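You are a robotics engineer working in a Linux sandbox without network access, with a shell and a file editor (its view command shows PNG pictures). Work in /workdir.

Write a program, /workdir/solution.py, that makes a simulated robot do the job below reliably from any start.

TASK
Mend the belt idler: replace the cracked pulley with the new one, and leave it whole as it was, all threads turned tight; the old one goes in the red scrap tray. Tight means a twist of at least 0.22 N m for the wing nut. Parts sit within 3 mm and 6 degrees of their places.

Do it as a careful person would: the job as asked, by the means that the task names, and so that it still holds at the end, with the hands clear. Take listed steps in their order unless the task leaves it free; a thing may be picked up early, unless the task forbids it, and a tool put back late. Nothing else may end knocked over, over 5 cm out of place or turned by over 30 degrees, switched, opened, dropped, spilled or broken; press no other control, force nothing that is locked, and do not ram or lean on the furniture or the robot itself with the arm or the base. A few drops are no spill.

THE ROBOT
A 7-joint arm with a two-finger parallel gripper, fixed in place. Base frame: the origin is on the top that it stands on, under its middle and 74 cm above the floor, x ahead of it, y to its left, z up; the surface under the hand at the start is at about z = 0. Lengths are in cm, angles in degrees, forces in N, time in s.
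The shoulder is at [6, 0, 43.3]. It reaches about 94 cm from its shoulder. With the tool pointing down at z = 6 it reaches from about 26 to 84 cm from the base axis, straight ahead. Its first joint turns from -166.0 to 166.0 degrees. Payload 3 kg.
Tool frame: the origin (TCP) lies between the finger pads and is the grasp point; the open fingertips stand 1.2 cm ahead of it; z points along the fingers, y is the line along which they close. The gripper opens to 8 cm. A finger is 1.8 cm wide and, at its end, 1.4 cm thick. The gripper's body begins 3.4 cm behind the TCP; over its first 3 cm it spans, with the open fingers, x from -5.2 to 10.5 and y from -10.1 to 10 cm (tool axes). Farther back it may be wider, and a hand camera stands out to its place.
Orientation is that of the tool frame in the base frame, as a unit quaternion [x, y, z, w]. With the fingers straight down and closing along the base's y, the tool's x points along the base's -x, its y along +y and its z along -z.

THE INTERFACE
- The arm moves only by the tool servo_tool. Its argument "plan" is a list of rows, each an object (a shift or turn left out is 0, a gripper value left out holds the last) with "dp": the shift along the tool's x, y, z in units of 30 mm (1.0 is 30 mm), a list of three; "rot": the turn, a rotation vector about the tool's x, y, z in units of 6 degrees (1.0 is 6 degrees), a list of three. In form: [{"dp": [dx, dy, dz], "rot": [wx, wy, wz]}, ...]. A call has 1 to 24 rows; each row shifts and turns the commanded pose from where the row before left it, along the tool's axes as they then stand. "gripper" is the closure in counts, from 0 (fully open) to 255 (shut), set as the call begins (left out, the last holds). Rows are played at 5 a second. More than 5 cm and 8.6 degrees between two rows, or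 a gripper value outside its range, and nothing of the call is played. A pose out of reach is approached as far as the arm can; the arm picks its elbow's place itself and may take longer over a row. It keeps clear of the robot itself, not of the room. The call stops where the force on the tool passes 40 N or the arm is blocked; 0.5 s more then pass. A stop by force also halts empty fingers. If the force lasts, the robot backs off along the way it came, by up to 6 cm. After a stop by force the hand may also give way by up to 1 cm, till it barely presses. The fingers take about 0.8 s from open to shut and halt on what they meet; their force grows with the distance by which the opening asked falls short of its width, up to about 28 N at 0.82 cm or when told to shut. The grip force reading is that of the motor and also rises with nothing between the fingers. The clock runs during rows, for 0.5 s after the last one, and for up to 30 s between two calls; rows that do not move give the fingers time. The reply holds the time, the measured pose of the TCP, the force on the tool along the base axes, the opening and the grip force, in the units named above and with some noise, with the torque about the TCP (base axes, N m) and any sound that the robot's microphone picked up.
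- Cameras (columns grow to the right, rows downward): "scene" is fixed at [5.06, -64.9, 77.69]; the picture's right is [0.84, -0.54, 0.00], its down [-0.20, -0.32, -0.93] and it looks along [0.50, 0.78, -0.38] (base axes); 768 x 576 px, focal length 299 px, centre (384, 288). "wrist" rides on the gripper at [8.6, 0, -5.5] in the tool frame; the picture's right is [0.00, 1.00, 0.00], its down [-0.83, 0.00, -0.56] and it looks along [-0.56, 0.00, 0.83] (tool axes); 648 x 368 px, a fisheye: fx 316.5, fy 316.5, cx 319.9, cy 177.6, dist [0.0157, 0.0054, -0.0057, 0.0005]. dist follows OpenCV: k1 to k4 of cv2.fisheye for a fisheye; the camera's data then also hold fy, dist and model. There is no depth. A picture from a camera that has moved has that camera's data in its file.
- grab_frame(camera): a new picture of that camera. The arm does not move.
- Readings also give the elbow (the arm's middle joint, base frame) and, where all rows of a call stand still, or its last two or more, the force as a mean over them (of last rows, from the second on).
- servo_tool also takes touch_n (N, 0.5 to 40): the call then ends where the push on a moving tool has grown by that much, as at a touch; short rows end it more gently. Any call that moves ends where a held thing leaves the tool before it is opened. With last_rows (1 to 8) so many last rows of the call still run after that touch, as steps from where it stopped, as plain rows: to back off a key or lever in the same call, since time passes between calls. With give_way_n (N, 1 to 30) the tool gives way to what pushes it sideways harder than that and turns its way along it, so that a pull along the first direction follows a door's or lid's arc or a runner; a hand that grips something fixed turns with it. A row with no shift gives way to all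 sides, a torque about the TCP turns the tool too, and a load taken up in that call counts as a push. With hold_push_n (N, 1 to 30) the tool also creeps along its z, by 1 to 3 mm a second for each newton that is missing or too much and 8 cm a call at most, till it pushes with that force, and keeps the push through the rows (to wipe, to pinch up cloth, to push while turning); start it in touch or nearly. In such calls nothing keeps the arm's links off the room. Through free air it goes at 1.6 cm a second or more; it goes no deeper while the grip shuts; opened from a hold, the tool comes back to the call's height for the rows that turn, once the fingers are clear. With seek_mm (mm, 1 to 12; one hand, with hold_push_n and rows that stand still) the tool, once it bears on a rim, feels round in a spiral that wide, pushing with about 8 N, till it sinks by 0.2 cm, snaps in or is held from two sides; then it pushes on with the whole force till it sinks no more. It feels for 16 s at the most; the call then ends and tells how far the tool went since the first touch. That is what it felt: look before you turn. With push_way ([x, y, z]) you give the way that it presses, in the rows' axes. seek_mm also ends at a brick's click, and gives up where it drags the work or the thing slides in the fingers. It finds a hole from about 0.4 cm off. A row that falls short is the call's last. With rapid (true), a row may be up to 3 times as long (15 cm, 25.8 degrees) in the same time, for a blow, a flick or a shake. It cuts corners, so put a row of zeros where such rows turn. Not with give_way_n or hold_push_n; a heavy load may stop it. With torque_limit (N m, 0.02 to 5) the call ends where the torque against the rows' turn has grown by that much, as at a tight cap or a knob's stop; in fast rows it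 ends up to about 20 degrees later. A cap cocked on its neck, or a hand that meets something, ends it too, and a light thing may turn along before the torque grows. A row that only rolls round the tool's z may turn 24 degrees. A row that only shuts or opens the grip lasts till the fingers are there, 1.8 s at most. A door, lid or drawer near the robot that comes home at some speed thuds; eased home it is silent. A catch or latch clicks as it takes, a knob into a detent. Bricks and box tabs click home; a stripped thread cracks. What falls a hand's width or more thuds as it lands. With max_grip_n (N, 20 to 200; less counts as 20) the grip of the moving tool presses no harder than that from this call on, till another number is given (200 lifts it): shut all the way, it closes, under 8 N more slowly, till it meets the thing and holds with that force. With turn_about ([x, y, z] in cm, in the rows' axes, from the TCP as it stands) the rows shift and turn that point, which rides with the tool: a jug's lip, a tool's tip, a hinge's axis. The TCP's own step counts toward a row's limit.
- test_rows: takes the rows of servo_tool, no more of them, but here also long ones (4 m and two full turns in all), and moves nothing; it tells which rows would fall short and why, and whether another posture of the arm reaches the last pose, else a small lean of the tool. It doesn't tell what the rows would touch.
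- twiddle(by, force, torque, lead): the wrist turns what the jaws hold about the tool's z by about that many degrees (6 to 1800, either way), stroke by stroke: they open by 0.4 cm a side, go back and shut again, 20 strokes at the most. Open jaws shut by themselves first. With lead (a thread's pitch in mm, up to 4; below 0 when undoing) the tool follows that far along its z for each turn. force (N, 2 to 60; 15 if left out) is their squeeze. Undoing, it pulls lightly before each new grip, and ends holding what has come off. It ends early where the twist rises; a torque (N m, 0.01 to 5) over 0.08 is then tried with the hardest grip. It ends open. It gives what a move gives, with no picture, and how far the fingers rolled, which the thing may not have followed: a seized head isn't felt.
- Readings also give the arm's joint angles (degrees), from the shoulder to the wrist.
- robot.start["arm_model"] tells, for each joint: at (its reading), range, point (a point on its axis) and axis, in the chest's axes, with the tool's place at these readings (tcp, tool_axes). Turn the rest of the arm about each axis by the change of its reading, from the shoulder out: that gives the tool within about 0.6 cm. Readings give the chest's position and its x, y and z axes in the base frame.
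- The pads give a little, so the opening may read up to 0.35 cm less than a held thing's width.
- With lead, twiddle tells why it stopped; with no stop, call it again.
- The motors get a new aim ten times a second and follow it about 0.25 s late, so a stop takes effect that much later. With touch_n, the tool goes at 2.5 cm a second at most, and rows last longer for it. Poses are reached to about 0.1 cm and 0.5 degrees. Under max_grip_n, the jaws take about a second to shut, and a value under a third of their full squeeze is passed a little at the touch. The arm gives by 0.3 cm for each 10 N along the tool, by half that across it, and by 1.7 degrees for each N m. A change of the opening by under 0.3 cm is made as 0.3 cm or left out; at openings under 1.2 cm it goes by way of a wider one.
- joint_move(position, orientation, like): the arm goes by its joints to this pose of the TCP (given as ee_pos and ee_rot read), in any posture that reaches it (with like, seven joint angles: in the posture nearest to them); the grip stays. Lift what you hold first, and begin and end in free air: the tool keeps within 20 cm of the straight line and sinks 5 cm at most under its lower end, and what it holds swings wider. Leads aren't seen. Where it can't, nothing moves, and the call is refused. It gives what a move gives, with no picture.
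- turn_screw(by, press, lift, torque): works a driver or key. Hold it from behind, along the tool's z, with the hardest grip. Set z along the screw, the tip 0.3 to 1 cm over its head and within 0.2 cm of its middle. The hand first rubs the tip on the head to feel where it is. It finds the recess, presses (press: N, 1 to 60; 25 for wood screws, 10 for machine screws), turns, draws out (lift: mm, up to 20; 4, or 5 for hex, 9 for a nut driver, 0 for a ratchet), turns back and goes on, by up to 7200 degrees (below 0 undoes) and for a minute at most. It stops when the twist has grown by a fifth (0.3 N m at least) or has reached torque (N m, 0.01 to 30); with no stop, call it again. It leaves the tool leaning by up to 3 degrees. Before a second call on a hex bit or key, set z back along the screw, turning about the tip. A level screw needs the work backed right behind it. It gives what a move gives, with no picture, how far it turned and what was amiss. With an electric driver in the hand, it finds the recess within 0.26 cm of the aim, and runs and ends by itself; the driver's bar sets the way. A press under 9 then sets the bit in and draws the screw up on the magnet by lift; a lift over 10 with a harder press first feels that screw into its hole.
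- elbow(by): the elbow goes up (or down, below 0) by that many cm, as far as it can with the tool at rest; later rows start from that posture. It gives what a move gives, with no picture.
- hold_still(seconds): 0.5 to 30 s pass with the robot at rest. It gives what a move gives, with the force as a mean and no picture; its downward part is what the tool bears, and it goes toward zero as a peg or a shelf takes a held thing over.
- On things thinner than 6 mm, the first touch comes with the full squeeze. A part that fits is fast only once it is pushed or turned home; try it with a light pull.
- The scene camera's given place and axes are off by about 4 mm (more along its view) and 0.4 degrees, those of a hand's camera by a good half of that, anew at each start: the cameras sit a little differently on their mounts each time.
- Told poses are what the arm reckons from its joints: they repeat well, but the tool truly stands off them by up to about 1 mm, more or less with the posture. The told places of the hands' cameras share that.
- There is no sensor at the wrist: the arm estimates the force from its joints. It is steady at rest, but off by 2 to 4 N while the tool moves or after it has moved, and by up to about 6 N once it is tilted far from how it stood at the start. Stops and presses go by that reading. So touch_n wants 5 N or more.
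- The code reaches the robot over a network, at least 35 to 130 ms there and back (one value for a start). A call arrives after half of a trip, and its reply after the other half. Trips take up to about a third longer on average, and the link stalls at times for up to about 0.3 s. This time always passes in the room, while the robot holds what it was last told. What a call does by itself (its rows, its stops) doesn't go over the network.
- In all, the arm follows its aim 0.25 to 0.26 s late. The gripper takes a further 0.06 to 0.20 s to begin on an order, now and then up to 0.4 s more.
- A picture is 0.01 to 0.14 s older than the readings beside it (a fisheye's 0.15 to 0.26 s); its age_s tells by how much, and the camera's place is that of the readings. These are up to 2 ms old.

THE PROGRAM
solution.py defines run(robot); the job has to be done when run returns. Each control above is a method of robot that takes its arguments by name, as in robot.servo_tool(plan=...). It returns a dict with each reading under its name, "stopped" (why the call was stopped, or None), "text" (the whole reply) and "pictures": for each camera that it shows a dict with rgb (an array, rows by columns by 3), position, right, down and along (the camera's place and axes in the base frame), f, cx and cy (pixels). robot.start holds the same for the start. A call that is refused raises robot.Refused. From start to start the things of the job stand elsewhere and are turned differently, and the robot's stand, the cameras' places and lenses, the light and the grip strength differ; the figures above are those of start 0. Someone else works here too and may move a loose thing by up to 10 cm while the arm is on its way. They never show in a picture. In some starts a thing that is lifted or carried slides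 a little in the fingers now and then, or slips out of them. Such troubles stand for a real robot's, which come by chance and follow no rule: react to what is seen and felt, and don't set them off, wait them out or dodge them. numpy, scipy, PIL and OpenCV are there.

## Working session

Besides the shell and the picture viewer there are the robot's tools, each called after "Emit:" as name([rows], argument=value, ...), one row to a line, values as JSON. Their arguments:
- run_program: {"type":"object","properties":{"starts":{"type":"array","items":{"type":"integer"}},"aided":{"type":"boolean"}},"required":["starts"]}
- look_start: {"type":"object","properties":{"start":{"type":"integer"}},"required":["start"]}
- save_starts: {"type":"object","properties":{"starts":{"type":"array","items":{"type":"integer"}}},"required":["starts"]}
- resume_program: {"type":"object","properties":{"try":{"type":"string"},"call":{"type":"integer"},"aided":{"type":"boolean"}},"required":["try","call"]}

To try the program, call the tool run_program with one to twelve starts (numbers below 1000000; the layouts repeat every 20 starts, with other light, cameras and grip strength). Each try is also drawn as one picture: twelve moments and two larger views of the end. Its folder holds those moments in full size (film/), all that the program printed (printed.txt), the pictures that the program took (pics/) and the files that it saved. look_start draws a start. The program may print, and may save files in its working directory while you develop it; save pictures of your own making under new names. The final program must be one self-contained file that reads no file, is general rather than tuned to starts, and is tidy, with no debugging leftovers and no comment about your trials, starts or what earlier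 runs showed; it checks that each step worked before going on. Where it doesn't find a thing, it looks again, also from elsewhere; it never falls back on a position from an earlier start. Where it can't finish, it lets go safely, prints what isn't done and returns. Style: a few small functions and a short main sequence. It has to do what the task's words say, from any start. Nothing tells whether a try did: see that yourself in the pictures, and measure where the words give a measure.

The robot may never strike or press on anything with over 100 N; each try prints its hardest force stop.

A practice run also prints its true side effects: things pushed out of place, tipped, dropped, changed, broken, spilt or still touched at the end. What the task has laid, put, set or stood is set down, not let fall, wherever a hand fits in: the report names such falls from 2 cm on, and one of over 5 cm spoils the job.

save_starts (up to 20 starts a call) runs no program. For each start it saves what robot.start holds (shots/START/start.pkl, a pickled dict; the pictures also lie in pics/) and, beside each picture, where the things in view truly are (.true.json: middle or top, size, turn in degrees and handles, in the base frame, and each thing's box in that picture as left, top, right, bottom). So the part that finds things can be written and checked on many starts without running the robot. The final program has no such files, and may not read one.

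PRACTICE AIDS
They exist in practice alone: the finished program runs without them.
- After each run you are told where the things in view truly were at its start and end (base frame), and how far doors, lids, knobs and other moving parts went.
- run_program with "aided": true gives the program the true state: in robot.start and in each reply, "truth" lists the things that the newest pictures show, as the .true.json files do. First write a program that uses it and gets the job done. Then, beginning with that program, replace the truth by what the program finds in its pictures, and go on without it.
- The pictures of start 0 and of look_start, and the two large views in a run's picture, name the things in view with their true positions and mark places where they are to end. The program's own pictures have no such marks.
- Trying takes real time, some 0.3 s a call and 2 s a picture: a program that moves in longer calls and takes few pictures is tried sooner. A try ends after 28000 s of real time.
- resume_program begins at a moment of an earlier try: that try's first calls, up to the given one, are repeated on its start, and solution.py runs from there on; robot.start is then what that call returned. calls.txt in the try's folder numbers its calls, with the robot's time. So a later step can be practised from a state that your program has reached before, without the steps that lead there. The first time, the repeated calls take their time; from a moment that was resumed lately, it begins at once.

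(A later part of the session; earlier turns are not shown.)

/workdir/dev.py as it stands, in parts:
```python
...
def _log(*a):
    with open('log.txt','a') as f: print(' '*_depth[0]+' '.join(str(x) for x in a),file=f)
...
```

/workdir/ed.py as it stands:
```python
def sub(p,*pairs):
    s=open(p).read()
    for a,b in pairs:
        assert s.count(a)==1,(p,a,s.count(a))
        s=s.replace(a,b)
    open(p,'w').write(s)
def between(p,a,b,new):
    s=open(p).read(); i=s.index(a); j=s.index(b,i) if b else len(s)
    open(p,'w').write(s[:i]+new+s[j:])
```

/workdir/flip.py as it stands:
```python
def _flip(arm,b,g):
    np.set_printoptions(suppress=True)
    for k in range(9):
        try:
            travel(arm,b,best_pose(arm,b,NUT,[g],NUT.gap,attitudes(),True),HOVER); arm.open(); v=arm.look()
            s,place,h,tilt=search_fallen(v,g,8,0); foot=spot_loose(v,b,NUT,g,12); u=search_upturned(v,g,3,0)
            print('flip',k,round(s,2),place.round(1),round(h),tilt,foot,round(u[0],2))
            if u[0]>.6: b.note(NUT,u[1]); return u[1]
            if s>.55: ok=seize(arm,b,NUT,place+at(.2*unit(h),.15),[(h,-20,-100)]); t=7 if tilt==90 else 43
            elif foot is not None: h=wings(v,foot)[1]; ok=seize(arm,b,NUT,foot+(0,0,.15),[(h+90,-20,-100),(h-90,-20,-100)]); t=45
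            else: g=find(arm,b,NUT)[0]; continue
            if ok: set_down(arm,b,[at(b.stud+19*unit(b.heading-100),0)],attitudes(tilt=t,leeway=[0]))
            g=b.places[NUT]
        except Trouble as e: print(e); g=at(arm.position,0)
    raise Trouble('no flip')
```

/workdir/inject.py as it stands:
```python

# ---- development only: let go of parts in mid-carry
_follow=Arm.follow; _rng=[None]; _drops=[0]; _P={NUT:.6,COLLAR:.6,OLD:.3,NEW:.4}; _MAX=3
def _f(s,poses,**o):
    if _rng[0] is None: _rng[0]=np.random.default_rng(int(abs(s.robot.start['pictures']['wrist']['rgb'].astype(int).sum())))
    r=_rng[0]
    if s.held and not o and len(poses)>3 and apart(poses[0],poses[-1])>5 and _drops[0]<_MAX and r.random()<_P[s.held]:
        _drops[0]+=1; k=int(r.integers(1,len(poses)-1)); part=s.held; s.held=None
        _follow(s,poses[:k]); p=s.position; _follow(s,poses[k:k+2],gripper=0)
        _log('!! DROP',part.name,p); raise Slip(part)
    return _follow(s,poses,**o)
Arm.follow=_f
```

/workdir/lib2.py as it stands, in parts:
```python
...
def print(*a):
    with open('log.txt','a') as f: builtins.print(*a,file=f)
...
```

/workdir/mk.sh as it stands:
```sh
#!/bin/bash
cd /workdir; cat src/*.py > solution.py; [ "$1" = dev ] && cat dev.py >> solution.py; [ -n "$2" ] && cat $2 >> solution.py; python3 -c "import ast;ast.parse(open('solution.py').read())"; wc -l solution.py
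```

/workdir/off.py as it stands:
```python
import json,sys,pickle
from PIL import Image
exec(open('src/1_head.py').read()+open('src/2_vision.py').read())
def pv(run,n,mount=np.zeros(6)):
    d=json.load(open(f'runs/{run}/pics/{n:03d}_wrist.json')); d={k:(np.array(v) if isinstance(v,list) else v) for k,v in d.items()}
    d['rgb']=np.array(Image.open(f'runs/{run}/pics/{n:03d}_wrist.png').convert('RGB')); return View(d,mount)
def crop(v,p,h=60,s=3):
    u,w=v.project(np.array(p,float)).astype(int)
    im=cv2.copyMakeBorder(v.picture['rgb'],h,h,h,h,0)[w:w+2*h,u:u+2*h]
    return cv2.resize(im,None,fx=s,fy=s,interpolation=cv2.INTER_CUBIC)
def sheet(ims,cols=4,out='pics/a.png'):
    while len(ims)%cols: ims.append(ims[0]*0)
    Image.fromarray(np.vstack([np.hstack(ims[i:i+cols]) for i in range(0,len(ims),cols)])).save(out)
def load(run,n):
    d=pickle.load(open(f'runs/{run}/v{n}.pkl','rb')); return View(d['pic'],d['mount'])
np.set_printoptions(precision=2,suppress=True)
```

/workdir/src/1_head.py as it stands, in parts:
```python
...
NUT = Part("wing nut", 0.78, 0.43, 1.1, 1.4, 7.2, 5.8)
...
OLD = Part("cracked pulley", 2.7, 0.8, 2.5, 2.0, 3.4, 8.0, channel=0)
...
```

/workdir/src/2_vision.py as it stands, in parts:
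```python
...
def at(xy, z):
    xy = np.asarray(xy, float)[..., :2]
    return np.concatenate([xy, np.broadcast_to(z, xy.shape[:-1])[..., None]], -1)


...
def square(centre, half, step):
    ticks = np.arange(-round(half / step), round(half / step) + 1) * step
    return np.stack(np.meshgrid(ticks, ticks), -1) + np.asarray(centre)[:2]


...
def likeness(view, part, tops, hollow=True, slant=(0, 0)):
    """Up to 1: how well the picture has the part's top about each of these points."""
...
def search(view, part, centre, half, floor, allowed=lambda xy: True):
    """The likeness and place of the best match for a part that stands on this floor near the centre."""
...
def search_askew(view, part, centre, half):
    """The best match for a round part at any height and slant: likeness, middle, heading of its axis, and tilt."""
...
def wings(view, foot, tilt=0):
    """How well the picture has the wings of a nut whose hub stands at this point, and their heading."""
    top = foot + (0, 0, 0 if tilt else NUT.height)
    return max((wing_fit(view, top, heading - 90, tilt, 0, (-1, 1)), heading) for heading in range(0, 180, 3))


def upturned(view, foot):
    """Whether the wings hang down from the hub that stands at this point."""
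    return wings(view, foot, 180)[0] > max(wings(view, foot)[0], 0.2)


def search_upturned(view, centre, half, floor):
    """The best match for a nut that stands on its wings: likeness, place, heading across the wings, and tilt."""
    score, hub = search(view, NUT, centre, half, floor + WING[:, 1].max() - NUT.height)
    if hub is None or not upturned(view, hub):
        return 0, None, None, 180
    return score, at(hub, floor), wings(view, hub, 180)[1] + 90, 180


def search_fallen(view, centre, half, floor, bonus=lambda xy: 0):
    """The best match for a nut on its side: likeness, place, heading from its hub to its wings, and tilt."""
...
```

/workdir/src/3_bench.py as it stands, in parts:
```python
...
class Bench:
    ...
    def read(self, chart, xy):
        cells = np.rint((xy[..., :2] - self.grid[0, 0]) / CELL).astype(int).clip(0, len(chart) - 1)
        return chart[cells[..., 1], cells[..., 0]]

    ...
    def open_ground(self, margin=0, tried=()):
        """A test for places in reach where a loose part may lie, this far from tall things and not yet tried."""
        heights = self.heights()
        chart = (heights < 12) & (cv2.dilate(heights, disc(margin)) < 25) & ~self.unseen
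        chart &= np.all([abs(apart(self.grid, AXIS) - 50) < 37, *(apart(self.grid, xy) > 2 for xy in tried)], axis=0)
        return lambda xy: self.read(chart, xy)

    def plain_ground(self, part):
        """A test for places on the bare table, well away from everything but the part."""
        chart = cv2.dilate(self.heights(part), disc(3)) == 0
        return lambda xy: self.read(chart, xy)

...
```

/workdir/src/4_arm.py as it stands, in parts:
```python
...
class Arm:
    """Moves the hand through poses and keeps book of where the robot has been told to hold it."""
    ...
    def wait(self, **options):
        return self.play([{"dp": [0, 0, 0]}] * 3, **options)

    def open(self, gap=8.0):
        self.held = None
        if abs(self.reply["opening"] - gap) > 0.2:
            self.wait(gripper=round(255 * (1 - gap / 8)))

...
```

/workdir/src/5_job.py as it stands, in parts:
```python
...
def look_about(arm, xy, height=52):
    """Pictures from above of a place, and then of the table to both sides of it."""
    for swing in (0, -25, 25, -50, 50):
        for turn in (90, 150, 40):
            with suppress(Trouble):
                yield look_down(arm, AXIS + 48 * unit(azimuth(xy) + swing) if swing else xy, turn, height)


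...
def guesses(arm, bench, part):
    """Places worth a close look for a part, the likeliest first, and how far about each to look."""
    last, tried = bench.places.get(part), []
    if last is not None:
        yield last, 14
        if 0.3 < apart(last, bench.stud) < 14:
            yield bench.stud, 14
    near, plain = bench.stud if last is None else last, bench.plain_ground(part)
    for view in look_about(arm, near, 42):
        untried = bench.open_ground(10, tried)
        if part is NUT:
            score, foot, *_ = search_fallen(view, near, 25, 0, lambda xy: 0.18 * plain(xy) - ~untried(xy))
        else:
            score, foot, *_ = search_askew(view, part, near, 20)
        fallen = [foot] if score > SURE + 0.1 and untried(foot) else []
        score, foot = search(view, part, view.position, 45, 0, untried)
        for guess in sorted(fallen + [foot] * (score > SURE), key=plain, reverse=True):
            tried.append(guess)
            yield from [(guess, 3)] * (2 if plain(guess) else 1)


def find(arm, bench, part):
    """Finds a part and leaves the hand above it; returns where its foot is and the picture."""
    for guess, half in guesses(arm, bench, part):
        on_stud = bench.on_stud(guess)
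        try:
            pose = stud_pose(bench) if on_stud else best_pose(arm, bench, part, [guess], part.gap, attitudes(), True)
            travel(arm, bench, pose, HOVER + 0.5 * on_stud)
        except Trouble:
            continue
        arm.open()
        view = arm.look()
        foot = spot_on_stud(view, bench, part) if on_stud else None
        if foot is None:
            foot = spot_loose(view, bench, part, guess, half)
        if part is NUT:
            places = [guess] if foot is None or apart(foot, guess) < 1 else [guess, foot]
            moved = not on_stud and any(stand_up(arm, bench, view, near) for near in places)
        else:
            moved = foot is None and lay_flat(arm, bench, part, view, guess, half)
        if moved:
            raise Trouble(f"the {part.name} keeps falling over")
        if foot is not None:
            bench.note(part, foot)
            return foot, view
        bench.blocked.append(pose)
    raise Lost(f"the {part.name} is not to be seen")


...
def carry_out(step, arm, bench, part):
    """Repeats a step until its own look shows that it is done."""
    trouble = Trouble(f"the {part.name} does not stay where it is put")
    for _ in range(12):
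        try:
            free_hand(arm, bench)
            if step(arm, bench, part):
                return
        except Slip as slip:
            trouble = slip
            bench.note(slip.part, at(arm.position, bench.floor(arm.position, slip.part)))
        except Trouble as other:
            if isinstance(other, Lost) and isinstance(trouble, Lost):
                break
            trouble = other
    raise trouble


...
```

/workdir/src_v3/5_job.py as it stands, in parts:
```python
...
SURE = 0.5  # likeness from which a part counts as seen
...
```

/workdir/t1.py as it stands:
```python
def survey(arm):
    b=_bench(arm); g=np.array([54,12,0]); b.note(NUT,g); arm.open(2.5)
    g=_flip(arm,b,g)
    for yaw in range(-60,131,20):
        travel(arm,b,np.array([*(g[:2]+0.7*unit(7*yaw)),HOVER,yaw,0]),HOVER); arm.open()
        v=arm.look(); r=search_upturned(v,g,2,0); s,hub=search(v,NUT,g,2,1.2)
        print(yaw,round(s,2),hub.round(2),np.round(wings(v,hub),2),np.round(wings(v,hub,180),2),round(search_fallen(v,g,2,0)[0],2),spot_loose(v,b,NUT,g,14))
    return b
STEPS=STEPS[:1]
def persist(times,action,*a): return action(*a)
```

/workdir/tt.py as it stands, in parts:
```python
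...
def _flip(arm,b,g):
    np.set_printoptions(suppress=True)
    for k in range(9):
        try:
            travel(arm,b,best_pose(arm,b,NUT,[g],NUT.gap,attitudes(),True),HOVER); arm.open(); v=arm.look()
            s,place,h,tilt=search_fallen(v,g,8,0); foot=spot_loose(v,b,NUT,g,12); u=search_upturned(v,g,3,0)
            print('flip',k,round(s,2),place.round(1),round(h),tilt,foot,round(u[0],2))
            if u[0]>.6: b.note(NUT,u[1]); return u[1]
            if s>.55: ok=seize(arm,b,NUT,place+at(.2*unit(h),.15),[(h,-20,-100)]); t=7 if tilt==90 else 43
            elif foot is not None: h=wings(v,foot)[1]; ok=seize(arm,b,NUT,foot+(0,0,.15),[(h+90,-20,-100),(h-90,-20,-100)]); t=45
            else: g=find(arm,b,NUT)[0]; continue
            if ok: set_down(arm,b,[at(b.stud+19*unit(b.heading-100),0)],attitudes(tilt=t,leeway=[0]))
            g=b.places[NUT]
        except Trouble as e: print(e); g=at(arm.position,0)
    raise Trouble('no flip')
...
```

```bash
cd /workdir && python - <<'E'
exec(open('ed.py').read())
between('src/5_job.py','''    near, plain = bench.stud if last is None else last''','''

def find(arm''','''    near, plain = bench.stud if last is None else last, bench.plain_ground(part)
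    for view in look_about(arm, near, 42):
        untried = bench.open_ground(10, tried)
        if part is NUT:
            score, foot, *_ = search_fallen(view, near, 25, 0, lambda xy: 0.18 * plain(xy) - ~untried(xy))
        else:
            score, foot, *_ = search_askew(view, part, near, 20)
        matches = [(score - 0.1, foot), search(view, part, view.position, 45, 0, untried)]
        places = [foot for score, foot in matches if score > SURE and untried(foot)]
        for place in sorted(places, key=plain, reverse=True):
            tried.append(place)
            yield from [(place, 3)] * (2 if plain(place) else 1)
''')
s=open('flip.py').read()
s=s.replace("search_fallen(v,g,8,0)","search_fallen(v,g,3,0)").replace("if s>.55","if s>.61").replace("range(9)","range(12)").replace("except Trouble as e: print(e); g=at(arm.position,0)","except Trouble as e: print(e); g=at(arm.position,0) if isinstance(e,Slip) else b.places[NUT]")
open('flip.py','w').write(s)
E
cat blob.py flip.py t1.py > tt.py; bash mk.sh dev tt.py
```

```text
1291 solution.py
```

Emit:
resume_program(try="065_start228", call=289)

```text
start 228: the program ran to its end; ended at 965 s after 351 calls; force stops 0; side effects: none; picture: runs/071_start228/film.png
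truly, at the start (base frame, cm): new pulley middle [27.6, 29.3, 1.3], turned 176.0 degrees; spacer collar middle [56.5, 26.0, 6.6], turned 0.0 degrees; wing nut middle [56.5, 26.0, 8.4], turned 0.0 degrees; cracked pulley middle [56.5, 26.0, 4.7], turned 0.0 degrees; red scrap tray top [74.0, 20.8, 0.4], turned -8.0 degrees; ribbon reel middle [37.0, -6.0, 0.9], turned -9.0 degrees
truly, at the end (base frame, cm): new pulley middle [27.6, 29.3, 1.3], turned 176.0 degrees; spacer collar middle [56.5, 26.0, 6.6], turned 0.0 degrees; wing nut middle [53.1, 6.9, 0.9], turned 149.0 degrees; cracked pulley middle [56.5, 26.1, 4.7], turned 1.0 degrees; red scrap tray top [74.0, 20.8, 0.4], turned -8.0 degrees; ribbon reel middle [37.0, -6.0, 0.9], turned -9.0 degrees; scrap tray middle [74.0, 20.8, 1.8], turned -8.0 degrees
flip 0 0.14 [57.8 14.   0. ] 37 117 None 0
the wing nut keeps falling over
flip 1 0.91 [50.8 14.5  0. ] 105 90 None 0.31
flip 2 0.79 [50.8 14.4  0. ] 105 90 None 0
flip 3 0.42 [54.2  5.6  0. ] 121 90 [52.96726377  5.1280563   0.        ] 0
the wing nut slipped out of the fingers
flip 4 0.85 [57.4  3.7  0. ] 242 90 None 0
flip 5 0.92 [53.1  6.9  0. ] 241 90 None 0
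flip 6 0.88 [53.   6.9  0. ] 241 90 None 0
flip 7 0.88 [53.   6.9  0. ] 240 90 None 0
flip 8 0.9 [53.   6.8  0. ] 240 90 None 0
flip 9 0.87 [53.   6.9  0. ] 240 90 None 0.28
flip 10 0.88 [53.   6.8  0. ] 240 90 None 0
flip 11 0.84 [53.   6.9  0. ] 240 90 None 0.25
Stopped: no flip. Not done: take off the wing nut.
```

```bash
cd /workdir && sed -i 's/t=7 if tilt==90 else 43/t=45 if tilt==90 else (43,45,40,37,45)[k%5]/' flip.py && cat blob.py flip.py t1.py > tt.py; bash mk.sh dev tt.py; grep -v "best_pose\|= search(\|= wings\|= upturned\|search_upturned" runs/071_start228/log.txt | cut -c1-160 | head -24
```

```text
1291 solution.py
. servo {'gripper': 0} t 451.0 [53.99, 11.95, 12.48] F [1.0, 0.4, 0.0] T -0.04 op 8.0 j3 -20.2  ['heard: thud']
= search_fallen(v1,[54, 12, 0],3,0) -> (0.14,[57.78, 13.97, 0.0],36.93,117)
> find(wing nut) #8
 > stand_up(v2,[54, 12, 0]) #13
  = search_fallen(v2,[54, 12, 0],2,0) -> (0.16,[58.5, 14.28, 0.0],40.28,117)
 = stand_up -> False
 . elbow {'by': 20} t 462.1 [53.97, 11.97, 12.45] F [0.9, -0.1, -0.8] T -0.18 op 8.0 j3 -9.8  ['out of reach, approached as far as the arm can: row 1']
 . joint {} t 465.8 [52.69, 17.33, 33.36] F [-1.1, -0.9, -1.2] T -0.1 op 8.0 j3 -8.4 [35.9, 2.6, -8.4, 130.8, -29.3, 56.6, -58.0] []
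 = search_fallen(v3,[54, 12, 0],25,0) -> (0.65,[43.03, 8.08, 0.0],300.44,90)
 . joint {} t 471.8 [43.08, 8.07, 33.01] F [0.2, 0.6, -0.9] T 0.15 op 8.0 j3 -19.4 [30.6, -21.6, -19.4, 156.7, -9.8, 44.1, -85.5] []
 > stand_up(v4,[43.03, 8.08, 0.0]) #27
  = search_fallen(v4,[43.03, 8.08, 0.0],2,0) -> (0.57,[43.39, 7.14, 0.0],121.08,117)
 = stand_up -> False
 > stand_up(v5,[43.03, 8.08, 0.0]) #32
  = search_fallen(v5,[43.03, 8.08, 0.0],2,0) -> (0.83,[43.4, 7.19, 0.0],120.66,117)
  . servo {'gripper': 255} t 516.5 [43.25, 7.43, 1.52] F [0.0, 0.7, 0.1] T -0.05 op 4.26 j3 2.3  []
  > set_down(arr,((0,7,0.00))) #50
   . servo {'touch_n': 7} t 527.2 [50.52, 14.39, 1.64] F [1.5, 0.2, -0.2] T -0.02 op 4.26 j3 31.4  ['stopped in row 24: the force on the tool changed by as much
 = stand_up -> True
 !! find Trouble the wing nut keeps falling over
. servo {} t 532.0 [50.37, 14.35, 12.4] F [1.0, 0.6, -0.6] T 0.09 op 5.56 j3 20.5  ['out of reach, approached as far as the arm can: row 2 (row 2']
= search_fallen(v6,[50.48, 14.5, 0.0],3,0) -> (0.91,[50.82, 14.47, 0.0],105.18,90)
= search_fallen(v7,[50.77, 14.67, 0.15],3,0) -> (0.79,[50.82, 14.44, 0.0],105.00,90)
. servo {'gripper': 255} t 576.3 [50.94, 14.57, 1.86] F [2.1, -1.3, 10.4] T -0.01 op 1.66 j3 13.5  []
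```

Emit:
resume_program(try="065_start228", call=289)

```text
start 228: the program ran to its end; ended at 934 s after 331 calls; force stops 0; side effects: none; picture: runs/072_start228/film.png
truly, at the start (base frame, cm): new pulley middle [27.6, 29.3, 1.3], turned 176.0 degrees; spacer collar middle [56.5, 26.0, 6.6], turned 0.0 degrees; wing nut middle [56.5, 26.0, 8.4], turned 0.0 degrees; cracked pulley middle [56.5, 26.0, 4.7], turned 0.0 degrees; red scrap tray top [74.0, 20.8, 0.4], turned -8.0 degrees; ribbon reel middle [37.0, -6.0, 0.9], turned -9.0 degrees
truly, at the end (base frame, cm): new pulley middle [27.6, 29.3, 1.3], turned 176.0 degrees; spacer collar middle [56.5, 26.0, 6.6], turned 0.0 degrees; wing nut middle [53.6, 7.0, 0.9], turned 32.0 degrees; cracked pulley middle [56.5, 26.1, 4.7], turned 1.0 degrees; ribbon reel middle [37.0, -6.0, 0.9], turned -9.0 degrees; scrap tray middle [74.0, 20.8, 1.8], turned -8.0 degrees
flip 0 0.14 [56.1 16.2  0. ] 242 90 None 0
the hand did not get there (it fell short)
the hand did not get there (it fell short)
flip 2 0.1 [38.  11.5  0. ] 315 117 None 0
the wing nut keeps falling over
flip 3 0.47 [53.1 14.   0. ] 49 90 [53.20342512 14.37044231  0.        ] 0
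flip 4 0.48 [53.4  8.2  0. ] 72 117 [53.22124474  7.55817781  0.        ] 0
the wing nut slipped out of the fingers
flip 5 0.62 [53.   9.8  0. ] 120 117 None 0
the wing nut slipped out of the fingers
flip 6 0.11 [50.7 10.   0. ] 144 117 None 0
flip 7 0.54 [34.3 16.7  0. ] 94 90 [34.07225937 17.10406426  0.        ] 0
flip 8 0.45 [53.2  7.7  0. ] 87 90 [53.24518548  7.49001651  0.        ] 0
the wing nut slipped out of the fingers
flip 9 0.8 [51.5 10.3  0. ] 106 90 None 0
flip 10 0.39 [51.7  8.4  0. ] 16 117 [52.08525755  8.23402115  0.        ] 0
flip 11 0.96 [53.5  6.9  0. ] 349 90 None 0
Stopped: no flip. Not done: take off the wing nut.
```

```bash
cd /workdir; grep -v "= search(\|= wings\|= upturned\|search_upturned" runs/072_start228/log.txt | cut -c1-230 | head -40; python - <<'E'
exec(open('off.py').read())
R='065_start228'; m=np.array([-.04,.13,.15,-.07,-.01,0])
for n in (339,369,504,538,544,511,375,460):
    v=pv(R,n,m); g=np.array([56.5,9.9,0]); print(n,search_upturned(v,g,2,0),round(search_fallen(v,g,2,0)[0],2))
for n,z in ((567,7.6),(637,7.5),(59,7.2)):
    v=pv(R,n,m); print(n,upturned(v,np.array([56.48,26,z])))
E
```

```text
= best_pose(wing nut,([54, 12, 0]),5.80,((0,0,0.00))) -> [54.0, 12.0, 1.4, 45.0, 0.0]
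. servo {'gripper': 0} t 451.0 [53.97, 11.95, 12.5] F [1.0, 0.2, -0.3] T -0.24 op 8.0 j3 -19.9  ['heard: thud']
= search_fallen(v1,[54, 12, 0],3,0) -> (0.14,[56.13, 16.15, 0.0],242.49,90)
> find(wing nut) #8
 = best_pose(wing nut,([54, 12, 0]),5.80,((0,0,0.00))) -> [54.0, 12.0, 1.4, 45.0, 0.0]
 > stand_up(v2,[54, 12, 0]) #13
  = search_fallen(v2,[54, 12, 0],2,0) -> (0.15,[58.48, 14.33, 0.0],42.11,117)
 = stand_up -> False
 . joint {} t 464.5 [52.61, 17.3, 33.33] F [-0.3, 0.0, -0.3] T -0.08 op 8.0 j3 -7.2 [34.6, 2.6, -7.2, 131.0, -29.4, 56.6, -57.9] []
 = search_fallen(v3,[54, 12, 0],25,0) -> (0.96,[38.29, 8.29, 0.0],110.48,90)
 = best_pose(wing nut,([38.29, 8.29, 0.0]),5.80,((0,0,0.00))) -> [38.29, 8.29, 1.4, 135.0, 0.0]
 . joint {} t 471.2 [42.75, 9.47, 32.97] F [1.3, -0.6, 0.1] T -0.02 op 8.0 j3 -19.5 [32.9, -21.6, -19.5, 156.8, -10.1, 43.9, -112.9] []
 > stand_up(v4,[38.29, 8.29, 0.0]) #26
  = search_fallen(v4,[38.29, 8.29, 0.0],2,0) -> (0.93,[38.38, 8.2, 0.0],113.44,90)
  = best_pose(wing nut,([38.3, 8.38, 0.15]),5.80,((293.44,-20,-12))) -> [38.3, 8.38, 1.55, -66.56, -20.0]
  . servo {'gripper': 255} t 508.7 [38.33, 8.42, 1.62] F [-1.3, -0.2, -0.5] T -0.1 op 4.13 j3 -16.0  []
  > set_down(arr,((0,45,0.00))) #41
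   = best_pose(wing nut,arr,5.43,((0,45,0.00))) -> [53.48, 14.5, 1.4, -90.0, 45.0]
   . servo {} t 513.5 [52.6, 14.01, 6.23] F [2.1, 1.1, -0.7] T 0.0 op 4.13 j3 49.5  ['out of reach, approached as far as the arm can: row 11 (row ']
   !! set_down Trouble the hand did not get there (it fell short)
  !! stand_up Trouble the hand did not get there (it fell short)
 !! find Trouble the hand did not get there (it fell short)
= best_pose(wing nut,([38.3, 8.38, 0.15]),5.80,((0,0,0.00))) -> [38.3, 8.38, 1.55, -90.0, 0.0]
. servo {} t 515.6 [52.57, 14.03, 10.97] F [1.2, 2.0, -2.0] T 0.0 op 4.13 j3 51.6  ['out of reach, approached as far as the arm can: row 6 (row 6']
= best_pose(wing nut,([38.3, 8.38, 0.15]),5.80,((0,0,0.00))) -> [38.3, 8.38, 1.55, -90.0, 0.0]
. servo {} t 517.0 [52.39, 13.93, 11.86] F [0.8, 2.0, -2.2] T -0.23 op 4.13 j3 52.2  ['out of reach, approached as far as the arm can: row 2 (row 2']
. servo {'gripper': 0} t 522.1 [38.08, 8.46, 11.73] F [2.0, -0.8, -0.5] T -0.05 op 8.0 j3 22.1  ['heard: thud']
= search_fallen(v5,[38.3, 8.38, 0.15],3,0) -> (0.10,[38.04, 11.45, 0.0],315.47,117)
> find(wing nut) #53
 = best_pose(wing nut,([38.3, 8.38, 0.15]),5.80,((0,0,0.00))) -> [38.3, 8.38, 1.55, -90.0, 0.0]
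 > stand_up(v6,[38.3, 8.38, 0.15]) #58
  = search_fallen(v6,[38.3, 8.38, 0.15],2,0) -> (0.09,[36.56, 11.44, 0.0],225.30,117)
 = stand_up -> False
 . elbow {'by': 20} t 533.0 [38.17, 8.42, 12.08] F [1.8, -0.7, -0.7] T -0.16 op 8.0 j3 23.0  ['out of reach, approached as far as the arm can: row 1']
 . elbow {'by': 20} t 533.9 [38.17, 8.42, 12.08] F [1.8, -0.5, -0.8] T -0.15 op 8.0 j3 23.0  ['out of reach, approached as far as the arm can: row 1']
 . elbow {'by': 20} t 534.8 [38.17, 8.42, 12.08] F [1.9, -0.5, -0.7] T -0.16 op 8.0 j3 23.0  ['out of reach, approached as far as the arm can: row 1']
 . elbow {'by': 20} t 535.8 [38.17, 8.42, 12.08] F [1.7, -0.6, -0.7] T -0.16 op 8.0 j3 23.0  ['out of reach, approached as far as the arm can: row 1']
 . servo {} t 537.5 [40.44, 9.03, 22.59] F [-0.3, 0.1, 0.3] T -0.31 op 8.0 j3 28.8  ['out of reach, approached as far as the arm can: row 5 (row 5']
 . joint {} t 542.7 [45.34, 15.85, 33.37] F [-0.3, -0.3, -1.4] T -0.01 op 8.0 j3 21.8 [8.1, -9.7, 21.8, 144.7, -25.8, 53.8, -58.2] []
 = search_fallen(v7,[38.3, 8.38, 0.15],25,0) -> (0.74,[35.44, 17.94, 0.0],265.45,90)
339 (0, None, None, 180) 0.37
369 (np.float64(0.810548993421262), array([56.27,  9.88,  0.  ]), 177, 180) 0.57
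504 (np.float64(0.8391168236843196), array([56.33, 10.  ,  0.  ]), 168, 180) 0.53
538 (np.float64(0.7708574722687218), array([56.42,  9.98,  0.  ]), 174, 180) 0.55
544 (0, None, None, 180) 0.41
511 (0, None, None, 180) 0.45
375 (0, None, None, 180) 0.47
460 (0, None, None, 180) 0.41
567 False
637 True
59 False
```

```bash
cd /workdir && python - <<'E'
exec(open('ed.py').read())
sub('src/2_vision.py',('''def upturned(view, foot):
    """Whether the wings hang down from the hub that stands at this point."""
    return wings(view, foot, 180)[0] > max(wings(view, foot)[0], 0.2)
''','''def upturned(view, foot, least=0.1):
    """Whether the wings hang down from the hub that stands at this point."""
    return wings(view, foot, 180)[0] > max(wings(view, foot)[0], least)
'''),('not upturned(view, hub):','not upturned(view, hub, 0.2):'))
exec(open('off.py').read())
R='065_start228'; m=np.array([-.04,.13,.15,-.07,-.01,0])
for n in (567,637,59):
    v=pv(R,n,m); heights=np.arange(7,8.35,.04); feet=np.concatenate([at(square((56.48,26),0.1,0.05).reshape(-1,2),z) for z in heights])
    sc=likeness(v,NUT,feet+(0,0,1.1)); f=np.array([56.48,26,max(7.2,feet[sc.argmax(),2])]); print(n,f,sc.max().round(2),wings(v,f),wings(v,f,180),upturned(v,f))
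E
cat > fake.py <<'E'

# ---- development only: pretend once that the nut is upside down on the stud, and let the pulley fall back on the stud
_up=upturned; _once=[1,1]
def upturned(view,foot,least=.1):
    if foot[2]>7 and _once[0]: _once[0]=0; _log('!! FAKE upturned'); return True
    return _up(view,foot,least)
_move=Arm.move
def _m(s,xy=None,z=None,**o):
    if s.held is OLD and o.get('step')==.3 and _once[1]:
        _once[1]=0; _move(s,z=s.pose[2]+1.2,step=.3); s.robot.servo_tool(plan=[{'dp':[0,0,0]}]*2,gripper=0); s.held=None; _move(s,z=s.pose[2]+2.2,step=.3)
        s.reply=s.robot.servo_tool(plan=[{'dp':[0,0,0]}]*4,gripper=255); _log('!! FAKE slip, opening',s.reply['opening']); s.held=OLD
        call=s.call
        def c(control,**k):
            del s.call; call(control,**k); return 'the held thing left the tool'
        s.call=c; return s.wait()
    return _move(s,xy,z,**o)
Arm.move=_m
E
bash mk.sh dev fake.py
```

```text
567 [56.48 26.    7.72] 0.7 (np.float64(0.16658370161308889), 21) (np.float64(0.18099383988569914), 21) True
637 [56.48 26.    7.56] 0.67 (np.float64(0.15173236294568399), 39) (np.float64(0.3190712788673709), 84) True
59 [56.48 26.    7.32] 0.72 (np.float64(0.4693852442982779), 0) (np.float64(0.05054635933594374), 0) False
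1274 solution.py
```

Emit:
run_program(starts=[228,221], aided=true)

```text
start 228: the program ran to its end; ended at 805 s after 502 calls; force stops 0; side effects: none; picture: runs/073_start228/film.png
truly, at the start (base frame, cm): new pulley middle [27.6, 29.3, 1.3], turned 176.0 degrees; spacer collar middle [56.5, 26.0, 6.6], turned 0.0 degrees; wing nut middle [56.5, 26.0, 8.4], turned 0.0 degrees; cracked pulley middle [56.5, 26.0, 4.7], turned 0.0 degrees; red scrap tray top [74.0, 20.8, 0.4], turned -8.0 degrees; ribbon reel middle [37.0, -6.0, 0.9], turned -9.0 degrees
truly, at the end (base frame, cm): new pulley middle [56.6, 26.0, 4.7], turned 131.0 degrees; spacer collar middle [56.6, 26.0, 6.6], turned -31.0 degrees; wing nut middle [56.5, 26.0, 8.4], turned -39.0 degrees; cracked pulley middle [74.0, 20.8, 1.7], turned 45.0 degrees; red scrap tray top [74.0, 20.8, 0.4], turned -8.0 degrees; scrap tray middle [74.0, 20.8, 1.8], turned -8.0 degrees; leaflet middle [61.4, 58.2, 13.3], turned -17.0 degrees

start 221: the program ran to its end; ended at 822 s after 521 calls; force stops 0; side effects: none; picture: runs/073_start221/film.png
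truly, at the start (base frame, cm): new pulley middle [6.2, 35.8, 1.3], turned -36.0 degrees; spacer collar middle [21.6, 51.3, 6.6], turned 45.0 degrees; wing nut middle [21.6, 51.3, 8.4], turned 45.0 degrees; cracked pulley middle [21.6, 51.3, 4.7], turned 45.0 degrees; red scrap tray top [43.2, 56.2, 0.4], turned 85.0 degrees; scrap tray middle [43.2, 56.2, 1.8], turned 85.0 degrees; ribbon reel middle [30.4, 14.8, 0.9], turned 36.0 degrees
truly, at the end (base frame, cm): new pulley middle [21.6, 51.2, 4.7], turned 129.0 degrees; spacer collar middle [21.7, 51.3, 6.6], turned 44.0 degrees; wing nut middle [21.6, 51.3, 8.4], turned 1.0 degrees; cracked pulley middle [43.4, 56.1, 1.7], turned 30.0 degrees; red scrap tray top [43.2, 56.2, 0.4], turned 85.0 degrees; scrap tray middle [43.2, 56.2, 1.8], turned 85.0 degrees; leaflet middle [1.8, 69.8, 13.3], turned 54.0 degrees
```

```bash
cd /workdir && for s in 228 221; do echo == $s; grep -n -A4 "!!" runs/073_start$s/log.txt | grep -v "= search(\|best_pose" | cut -c1-200; grep "upturned(" runs/073_start$s/log.txt | cut -c1-120; done
```

```text
== 228
89: !! FAKE slip, opening 0.74
90: !! take_off Slip the cracked pulley slipped out of the fingers
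91-> find_tray() #192
92- . joint {} t 314.8 [57.98, 21.53, 33.37] F [-1.4, -0.1, -1.2] T -0.19 op 6.41 j3 -2.3 [31.2, 12.3, -2.3, 118.0, -28.7, 58.7, -61.0] []
93- = match_shape(v19,[59.65, 16.42, 41.82],3) -> (0.93,[74.05, 20.82],170)
94-> find(cracked pulley) #198
--
166:!! FAKE upturned
167-> find(wing nut) #345
168- = spot_on_stud(v33,wing nut) -> [56.48, 26.0, 8.0]
169-= find -> ([56.48, 26.0, 8.0],v33)
170-> take_off(wing nut,[56.48, 26.0, 8.0],v33) #349
  = upturned(v14,[56.58, 12.97, 1.2],0.20) -> False
  = search_upturned(v14,[56.48, 13.5, 0.0],2,0) -> (0,None,None,180)
  = upturned(v30,[56.28, 13.0, 1.2],0.20) -> False
  = search_upturned(v30,[56.43, 13.55, 0.0],2,0) -> (0,None,None,180)
  = upturned(v34,[56.69, 13.34, 1.2],0.20) -> False
  = search_upturned(v34,[56.48, 14.0, 0.0],2,0) -> (0,None,None,180)
= upturned(v36,[56.48, 26.0, 7.92],0.10) -> False
== 221
90: !! FAKE slip, opening 0.74
91: !! take_off Slip the cracked pulley slipped out of the fingers
92-> find_tray() #198
93- . joint {} t 318.0 [32.43, 49.63, 33.39] F [0.4, 0.2, -2.4] T 0.0 op 6.44 j3 -20.2 [87.7, 12.7, -20.2, 118.5, -23.9, 56.9, -64.2] []
94- = match_shape(v19,[37.05, 46.56, 41.62],3) -> (0.94,[43.45, 56.16],85)
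95-> find(cracked pulley) #204
--
167:!! FAKE upturned
168-> find(wing nut) #337
169- = spot_on_stud(v33,wing nut) -> [21.56, 51.33, 7.92]
170-= find -> ([21.56, 51.33, 7.92],v33)
171-> take_off(wing nut,[21.56, 51.33, 7.92],v33) #341
  = upturned(v14,[29.16, 40.44, 1.2],0.20) -> False
  = search_upturned(v14,[28.56, 40.83, 0.0],2,0) -> (0,None,None,180)
  = upturned(v30,[28.76, 40.15, 1.2],0.20) -> False
  = search_upturned(v30,[28.63, 40.74, 0.0],2,0) -> (0,None,None,180)
  = upturned(v34,[32.14, 43.67, 1.2],0.20) -> False
  = search_upturned(v34,[31.56, 43.83, 0.0],2,0) -> (0,None,None,180)
= upturned(v36,[21.56, 51.33, 7.88],0.10) -> False
```

```bash
cd /workdir && sed -i 's/_P={NUT:.6,COLLAR:.6,OLD:.3,NEW:.4}; _MAX=3/_P={NUT:.8,COLLAR:.4,OLD:.2,NEW:.3}; _MAX=3/' inject.py && bash mk.sh dev inject.py && cat rep.sh
```

```text
1269 solution.py
#!/bin/bash
# troubles per run
for d in runs/$1*; do echo "== $d $(tail -1 $d/log.txt) $(cat $d/printed.txt)"; grep -n '!!\|heard\|left the\|out of reach' $d/log.txt | grep -v elbow | cut -c1-170 | head -${2:-8}; done
```

Emit:
run_program(starts=[900,902,903,905,907,909,911,913,916,918], aided=true)

```text
start 900: the program ran to its end; ended at 1084 s after 700 calls; force stops 0; side effects: none; picture: runs/074_start900/film.png
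truly, at the start (base frame, cm): new pulley middle [32.0, 9.5, 1.3], turned -173.0 degrees; spacer collar middle [56.5, 21.0, 6.6], turned 0.0 degrees; wing nut middle [56.5, 21.0, 8.4], turned 0.0 degrees; cracked pulley middle [56.5, 21.0, 4.7], turned 0.0 degrees; red scrap tray top [76.4, 12.1, 0.4], turned -24.0 degrees; leaflet middle [48.1, 53.8, 13.3], turned -5.0 degrees
truly, at the end (base frame, cm): new pulley middle [56.5, 21.0, 4.7], turned 158.0 degrees; spacer collar middle [56.5, 21.0, 6.6], turned 70.0 degrees; wing nut middle [56.5, 21.0, 8.4], turned 10.0 degrees; cracked pulley middle [76.4, 12.2, 1.7], turned 30.0 degrees; red scrap tray top [76.4, 12.1, 0.4], turned -24.0 degrees; scrap tray middle [76.4, 12.1, 1.8], turned -24.0 degrees

start 902: the program ran to its end; ended at 632 s after 439 calls; force stops 0; side effects: none; picture: runs/074_start902/film.png
truly, at the start (base frame, cm): new pulley middle [27.3, -14.5, 1.3], turned 133.0 degrees; spacer collar middle [51.3, -14.5, 6.6], turned -45.0 degrees; wing nut middle [51.3, -14.5, 8.4], turned -45.0 degrees; cracked pulley middle [51.3, -14.5, 4.7], turned -45.0 degrees; red scrap tray top [71.8, -38.4, 0.4], turned -29.0 degrees; ribbon reel middle [14.9, -23.3, 0.9], turned -54.0 degrees
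truly, at the end (base frame, cm): new pulley middle [27.3, -14.5, 1.3], turned 133.0 degrees; spacer collar middle [51.3, -14.5, 6.6], turned -45.0 degrees; wing nut middle [47.7, -20.8, 1.2], turned 90.0 degrees; cracked pulley middle [51.3, -14.5, 4.7], turned -45.0 degrees; red scrap tray top [71.8, -38.4, 0.4], turned -29.0 degrees; scrap tray middle [71.8, -38.4, 1.8], turned -29.0 degrees; ribbon reel middle [14.9, -23.3, 0.9], turned -54.0 degrees; leaflet middle [71.8, 10.7, 13.3], turned -42.0 degrees
Stopped: something is in the way of the wing nut. Not done: take off the wing nut; take off the collar; put the cracked pulley in the scrap tray; fit the new pulley; fit the collar; fit and tighten the wing nut; check that the cracked pulley is still in the tray.

start 903: the program ran to its end; ended at 619 s after 378 calls; force stops 0; side effects: none; picture: runs/074_start903/film.png
truly, at the start (base frame, cm): new pulley middle [15.5, 29.0, 1.3], turned 85.0 degrees; spacer collar middle [21.6, 51.3, 6.6], turned 45.0 degrees; wing nut middle [21.6, 51.3, 8.4], turned 45.0 degrees; cracked pulley middle [21.6, 51.3, 4.7], turned 45.0 degrees; red scrap tray top [45.4, 58.0, 0.4], turned 68.0 degrees; scrap tray middle [45.4, 58.0, 1.8], turned 68.0 degrees
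truly, at the end (base frame, cm): new pulley middle [15.5, 29.0, 1.3], turned 85.0 degrees; spacer collar middle [35.5, 59.0, 1.2], turned 155.0 degrees; wing nut middle [30.1, 42.8, 1.2], turned -7.0 degrees; cracked pulley middle [21.6, 51.2, 4.7], turned 47.0 degrees; red scrap tray top [44.0, 57.8, 0.4], turned 60.0 degrees; ribbon reel middle [30.4, 14.8, 0.9], turned 36.0 degrees
Stopped: the collar is not to be seen. Not done: take off the collar; put the cracked pulley in the scrap tray; fit the new pulley; fit the collar; fit and tighten the wing nut; check that the cracked pulley is still in the tray.

start 905: the program ran to its end; ended at 872 s after 555 calls; force stops 0; side effects: none; picture: runs/074_start905/film.png
truly, at the start (base frame, cm): new pulley middle [61.6, 34.7, 1.3], turned 173.0 degrees; spacer collar middle [51.5, 21.0, 6.6], turned 0.0 degrees; wing nut middle [51.5, 21.0, 8.4], turned 0.0 degrees; cracked pulley middle [51.5, 21.0, 4.7], turned 0.0 degrees; red scrap tray top [77.4, 35.0, 0.4], turned 7.0 degrees; ribbon reel middle [32.0, -11.0, 0.9], turned -9.0 degrees
truly, at the end (base frame, cm): new pulley middle [51.5, 21.1, 4.7], turned 8.0 degrees; spacer collar middle [51.5, 21.0, 6.6], turned 108.0 degrees; wing nut middle [51.5, 21.0, 8.4], turned 149.0 degrees; cracked pulley middle [77.0, 34.0, 1.7], turned 75.0 degrees; red scrap tray top [77.4, 35.0, 0.4], turned 7.0 degrees; scrap tray middle [77.4, 35.0, 1.8], turned 7.0 degrees; leaflet middle [57.7, 57.4, 13.3], turned -2.0 degrees; drum glide middle [96.7, 63.8, 1.2], turned 10.0 degrees; drum glide middle [102.0, 60.0, 1.2], turned 60.0 degrees; glide bin middle [102.0, 62.0, 2.3], turned 0.0 degrees

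start 907: the program ran to its end; ended at 1104 s after 714 calls; force stops 0; side effects: none; picture: runs/074_start907/film.png
truly, at the start (base frame, cm): new pulley middle [62.0, 29.3, 1.3], turned -2.0 degrees; spacer collar middle [49.1, 12.4, 6.6], turned -135.0 degrees; wing nut middle [49.1, 12.4, 8.4], turned -135.0 degrees; cracked pulley middle [49.1, 12.4, 4.7], turned -135.0 degrees; red scrap tray top [40.4, -4.0, 0.4], turned -141.0 degrees; leaflet middle [68.2, -20.5, 13.3], turned -127.0 degrees; scrap tray middle [40.4, -4.0, 1.8], turned -141.0 degrees
truly, at the end (base frame, cm): new pulley middle [49.2, 12.4, 4.7], turned -20.0 degrees; spacer collar middle [49.2, 12.3, 6.6], turned 160.0 degrees; wing nut middle [49.1, 12.4, 8.4], turned -176.0 degrees; cracked pulley middle [40.5, -4.2, 1.7], turned -90.0 degrees; red scrap tray top [40.4, -4.0, 0.4], turned -141.0 degrees; scrap tray middle [40.4, -4.0, 1.8], turned -141.0 degrees; leaflet middle [68.2, -20.5, 13.3], turned -127.0 degrees

start 909: the program ran to its end; ended at 733 s after 477 calls; force stops 0; side effects: none; picture: runs/074_start909/film.png
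truly, at the start (base frame, cm): new pulley middle [51.2, 62.1, 1.3], turned -63.0 degrees; spacer collar middle [27.9, 33.6, 6.6], turned -135.0 degrees; wing nut middle [27.9, 33.6, 8.4], turned -135.0 degrees; cracked pulley middle [27.9, 33.6, 4.7], turned -135.0 degrees; red scrap tray top [7.0, 27.9, 0.4], turned -109.0 degrees; leaflet middle [49.0, 12.1, 13.3], turned -132.0 degrees
truly, at the end (base frame, cm): new pulley middle [27.9, 33.6, 4.7], turned 102.0 degrees; spacer collar middle [28.0, 33.5, 6.6], turned -135.0 degrees; wing nut middle [27.9, 33.6, 8.4], turned 11.0 degrees; cracked pulley middle [8.2, 29.9, 1.7], turned 105.0 degrees; red scrap tray top [7.0, 27.9, 0.4], turned -109.0 degrees; scrap tray middle [7.0, 27.9, 1.8], turned -109.0 degrees

start 911: the program ran to its end; ended at 752 s after 512 calls; force stops 0; side effects: none; picture: runs/074_start911/film.png
truly, at the start (base frame, cm): new pulley middle [40.1, 9.5, 1.3], turned -177.0 degrees; spacer collar middle [35.7, 37.1, 6.6], turned 45.0 degrees; wing nut middle [35.7, 37.1, 8.4], turned 45.0 degrees; cracked pulley middle [35.7, 37.1, 4.7], turned 45.0 degrees; red scrap tray top [60.3, 55.3, 0.4], turned 15.0 degrees; leaflet middle [23.2, 63.9, 13.3], turned 58.0 degrees
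truly, at the end (base frame, cm): new pulley middle [35.7, 37.2, 4.7], turned -92.0 degrees; spacer collar middle [35.8, 37.2, 6.6], turned 2.0 degrees; wing nut middle [35.7, 37.1, 8.4], turned 5.0 degrees; cracked pulley middle [60.4, 54.3, 1.7], turned 90.0 degrees; red scrap tray top [60.3, 55.3, 0.4], turned 15.0 degrees; scrap tray middle [60.3, 55.3, 1.8], turned 15.0 degrees; leaflet middle [23.2, 63.9, 13.3], turned 58.0 degrees

start 913: the program ran to its end; ended at 844 s after 608 calls; force stops 0; side effects: none; picture: runs/074_start913/film.png
truly, at the start (base frame, cm): new pulley middle [57.2, 10.1, 1.3], turned 137.0 degrees; spacer collar middle [56.5, 26.0, 6.6], turned 0.0 degrees; wing nut middle [56.5, 26.0, 8.4], turned 0.0 degrees; cracked pulley middle [56.5, 26.0, 4.7], turned 0.0 degrees; red scrap tray top [85.3, 19.8, 0.4], turned -27.0 degrees; leaflet middle [53.7, 62.6, 13.3], turned -5.0 degrees
truly, at the end (base frame, cm): new pulley middle [56.5, 26.0, 4.7], turned 9.0 degrees; spacer collar middle [56.5, 25.9, 6.6], turned 0.0 degrees; wing nut middle [55.8, 29.6, 3.0], turned 169.0 degrees; cracked pulley middle [83.9, 18.7, 1.7], turned 45.0 degrees; red scrap tray top [85.3, 19.8, 0.4], turned -27.0 degrees; leaflet middle [53.7, 62.6, 13.3], turned -5.0 degrees; scrap tray middle [85.3, 19.8, 1.8], turned -27.0 degrees; ribbon reel middle [37.0, -6.0, 0.9], turned -9.0 degrees
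Stopped: something is in the way of the wing nut. Not done: fit and tighten the wing nut; check that the cracked pulley is still in the tray.

start 916: the program ran to its end; ended at 580 s after 365 calls; force stops 0; side effects: none; picture: runs/074_start916/film.png
truly, at the start (base frame, cm): new pulley middle [28.7, -2.9, 1.3], turned 19.0 degrees; spacer collar middle [54.8, -18.0, 6.6], turned -45.0 degrees; wing nut middle [54.8, -18.0, 8.4], turned -45.0 degrees; cracked pulley middle [54.8, -18.0, 4.7], turned -45.0 degrees; red scrap tray top [68.8, -33.9, 0.4], turned -65.0 degrees; ribbon reel middle [18.4, -26.9, 0.9], turned -54.0 degrees
truly, at the end (base frame, cm): new pulley middle [48.3, 0.8, 2.6], turned -141.0 degrees; spacer collar middle [41.8, -22.1, 0.6], turned -15.0 degrees; wing nut middle [48.8, -28.4, 1.2], turned -74.0 degrees; cracked pulley middle [69.2, -34.0, 1.7], turned 0.0 degrees; red scrap tray top [68.8, -33.9, 0.4], turned -65.0 degrees; oil can middle [45.2, 49.5, 7.9], turned -33.0 degrees; leaflet middle [69.8, 4.2, 13.3], turned -24.0 degrees
Stopped: the new pulley is not to be seen. Not done: fit the new pulley; fit the collar; fit and tighten the wing nut; check that the cracked pulley is still in the tray.

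start 918: the program ran to its end; ended at 636 s after 399 calls; force stops 0; side effects: id collar on the floor; picture: runs/074_start918/film.png
truly, at the start (base frame, cm): new pulley middle [33.8, 18.1, 1.3], turned -169.0 degrees; spacer collar middle [56.5, 26.0, 6.6], turned 0.0 degrees; wing nut middle [56.5, 26.0, 8.4], turned 0.0 degrees; cracked pulley middle [56.5, 26.0, 4.7], turned 0.0 degrees; red scrap tray top [76.4, 23.1, 0.4], turned 39.0 degrees; ribbon reel middle [37.0, -6.0, 0.9], turned -9.0 degrees
truly, at the end (base frame, cm): new pulley middle [33.8, 18.1, 1.3], turned -169.0 degrees; wing nut middle [55.1, 13.4, 1.2], turned -130.0 degrees; cracked pulley middle [56.5, 26.0, 4.7], turned 0.0 degrees; red scrap tray top [76.4, 23.1, 0.4], turned 39.0 degrees; oil can middle [2.0, 67.0, 7.9], turned 12.0 degrees
Stopped: the collar is not to be seen. Not done: take off the collar; put the cracked pulley in the scrap tray; fit the new pulley; fit the collar; fit and tighten the wing nut; check that the cracked pulley is still in the tray.
```

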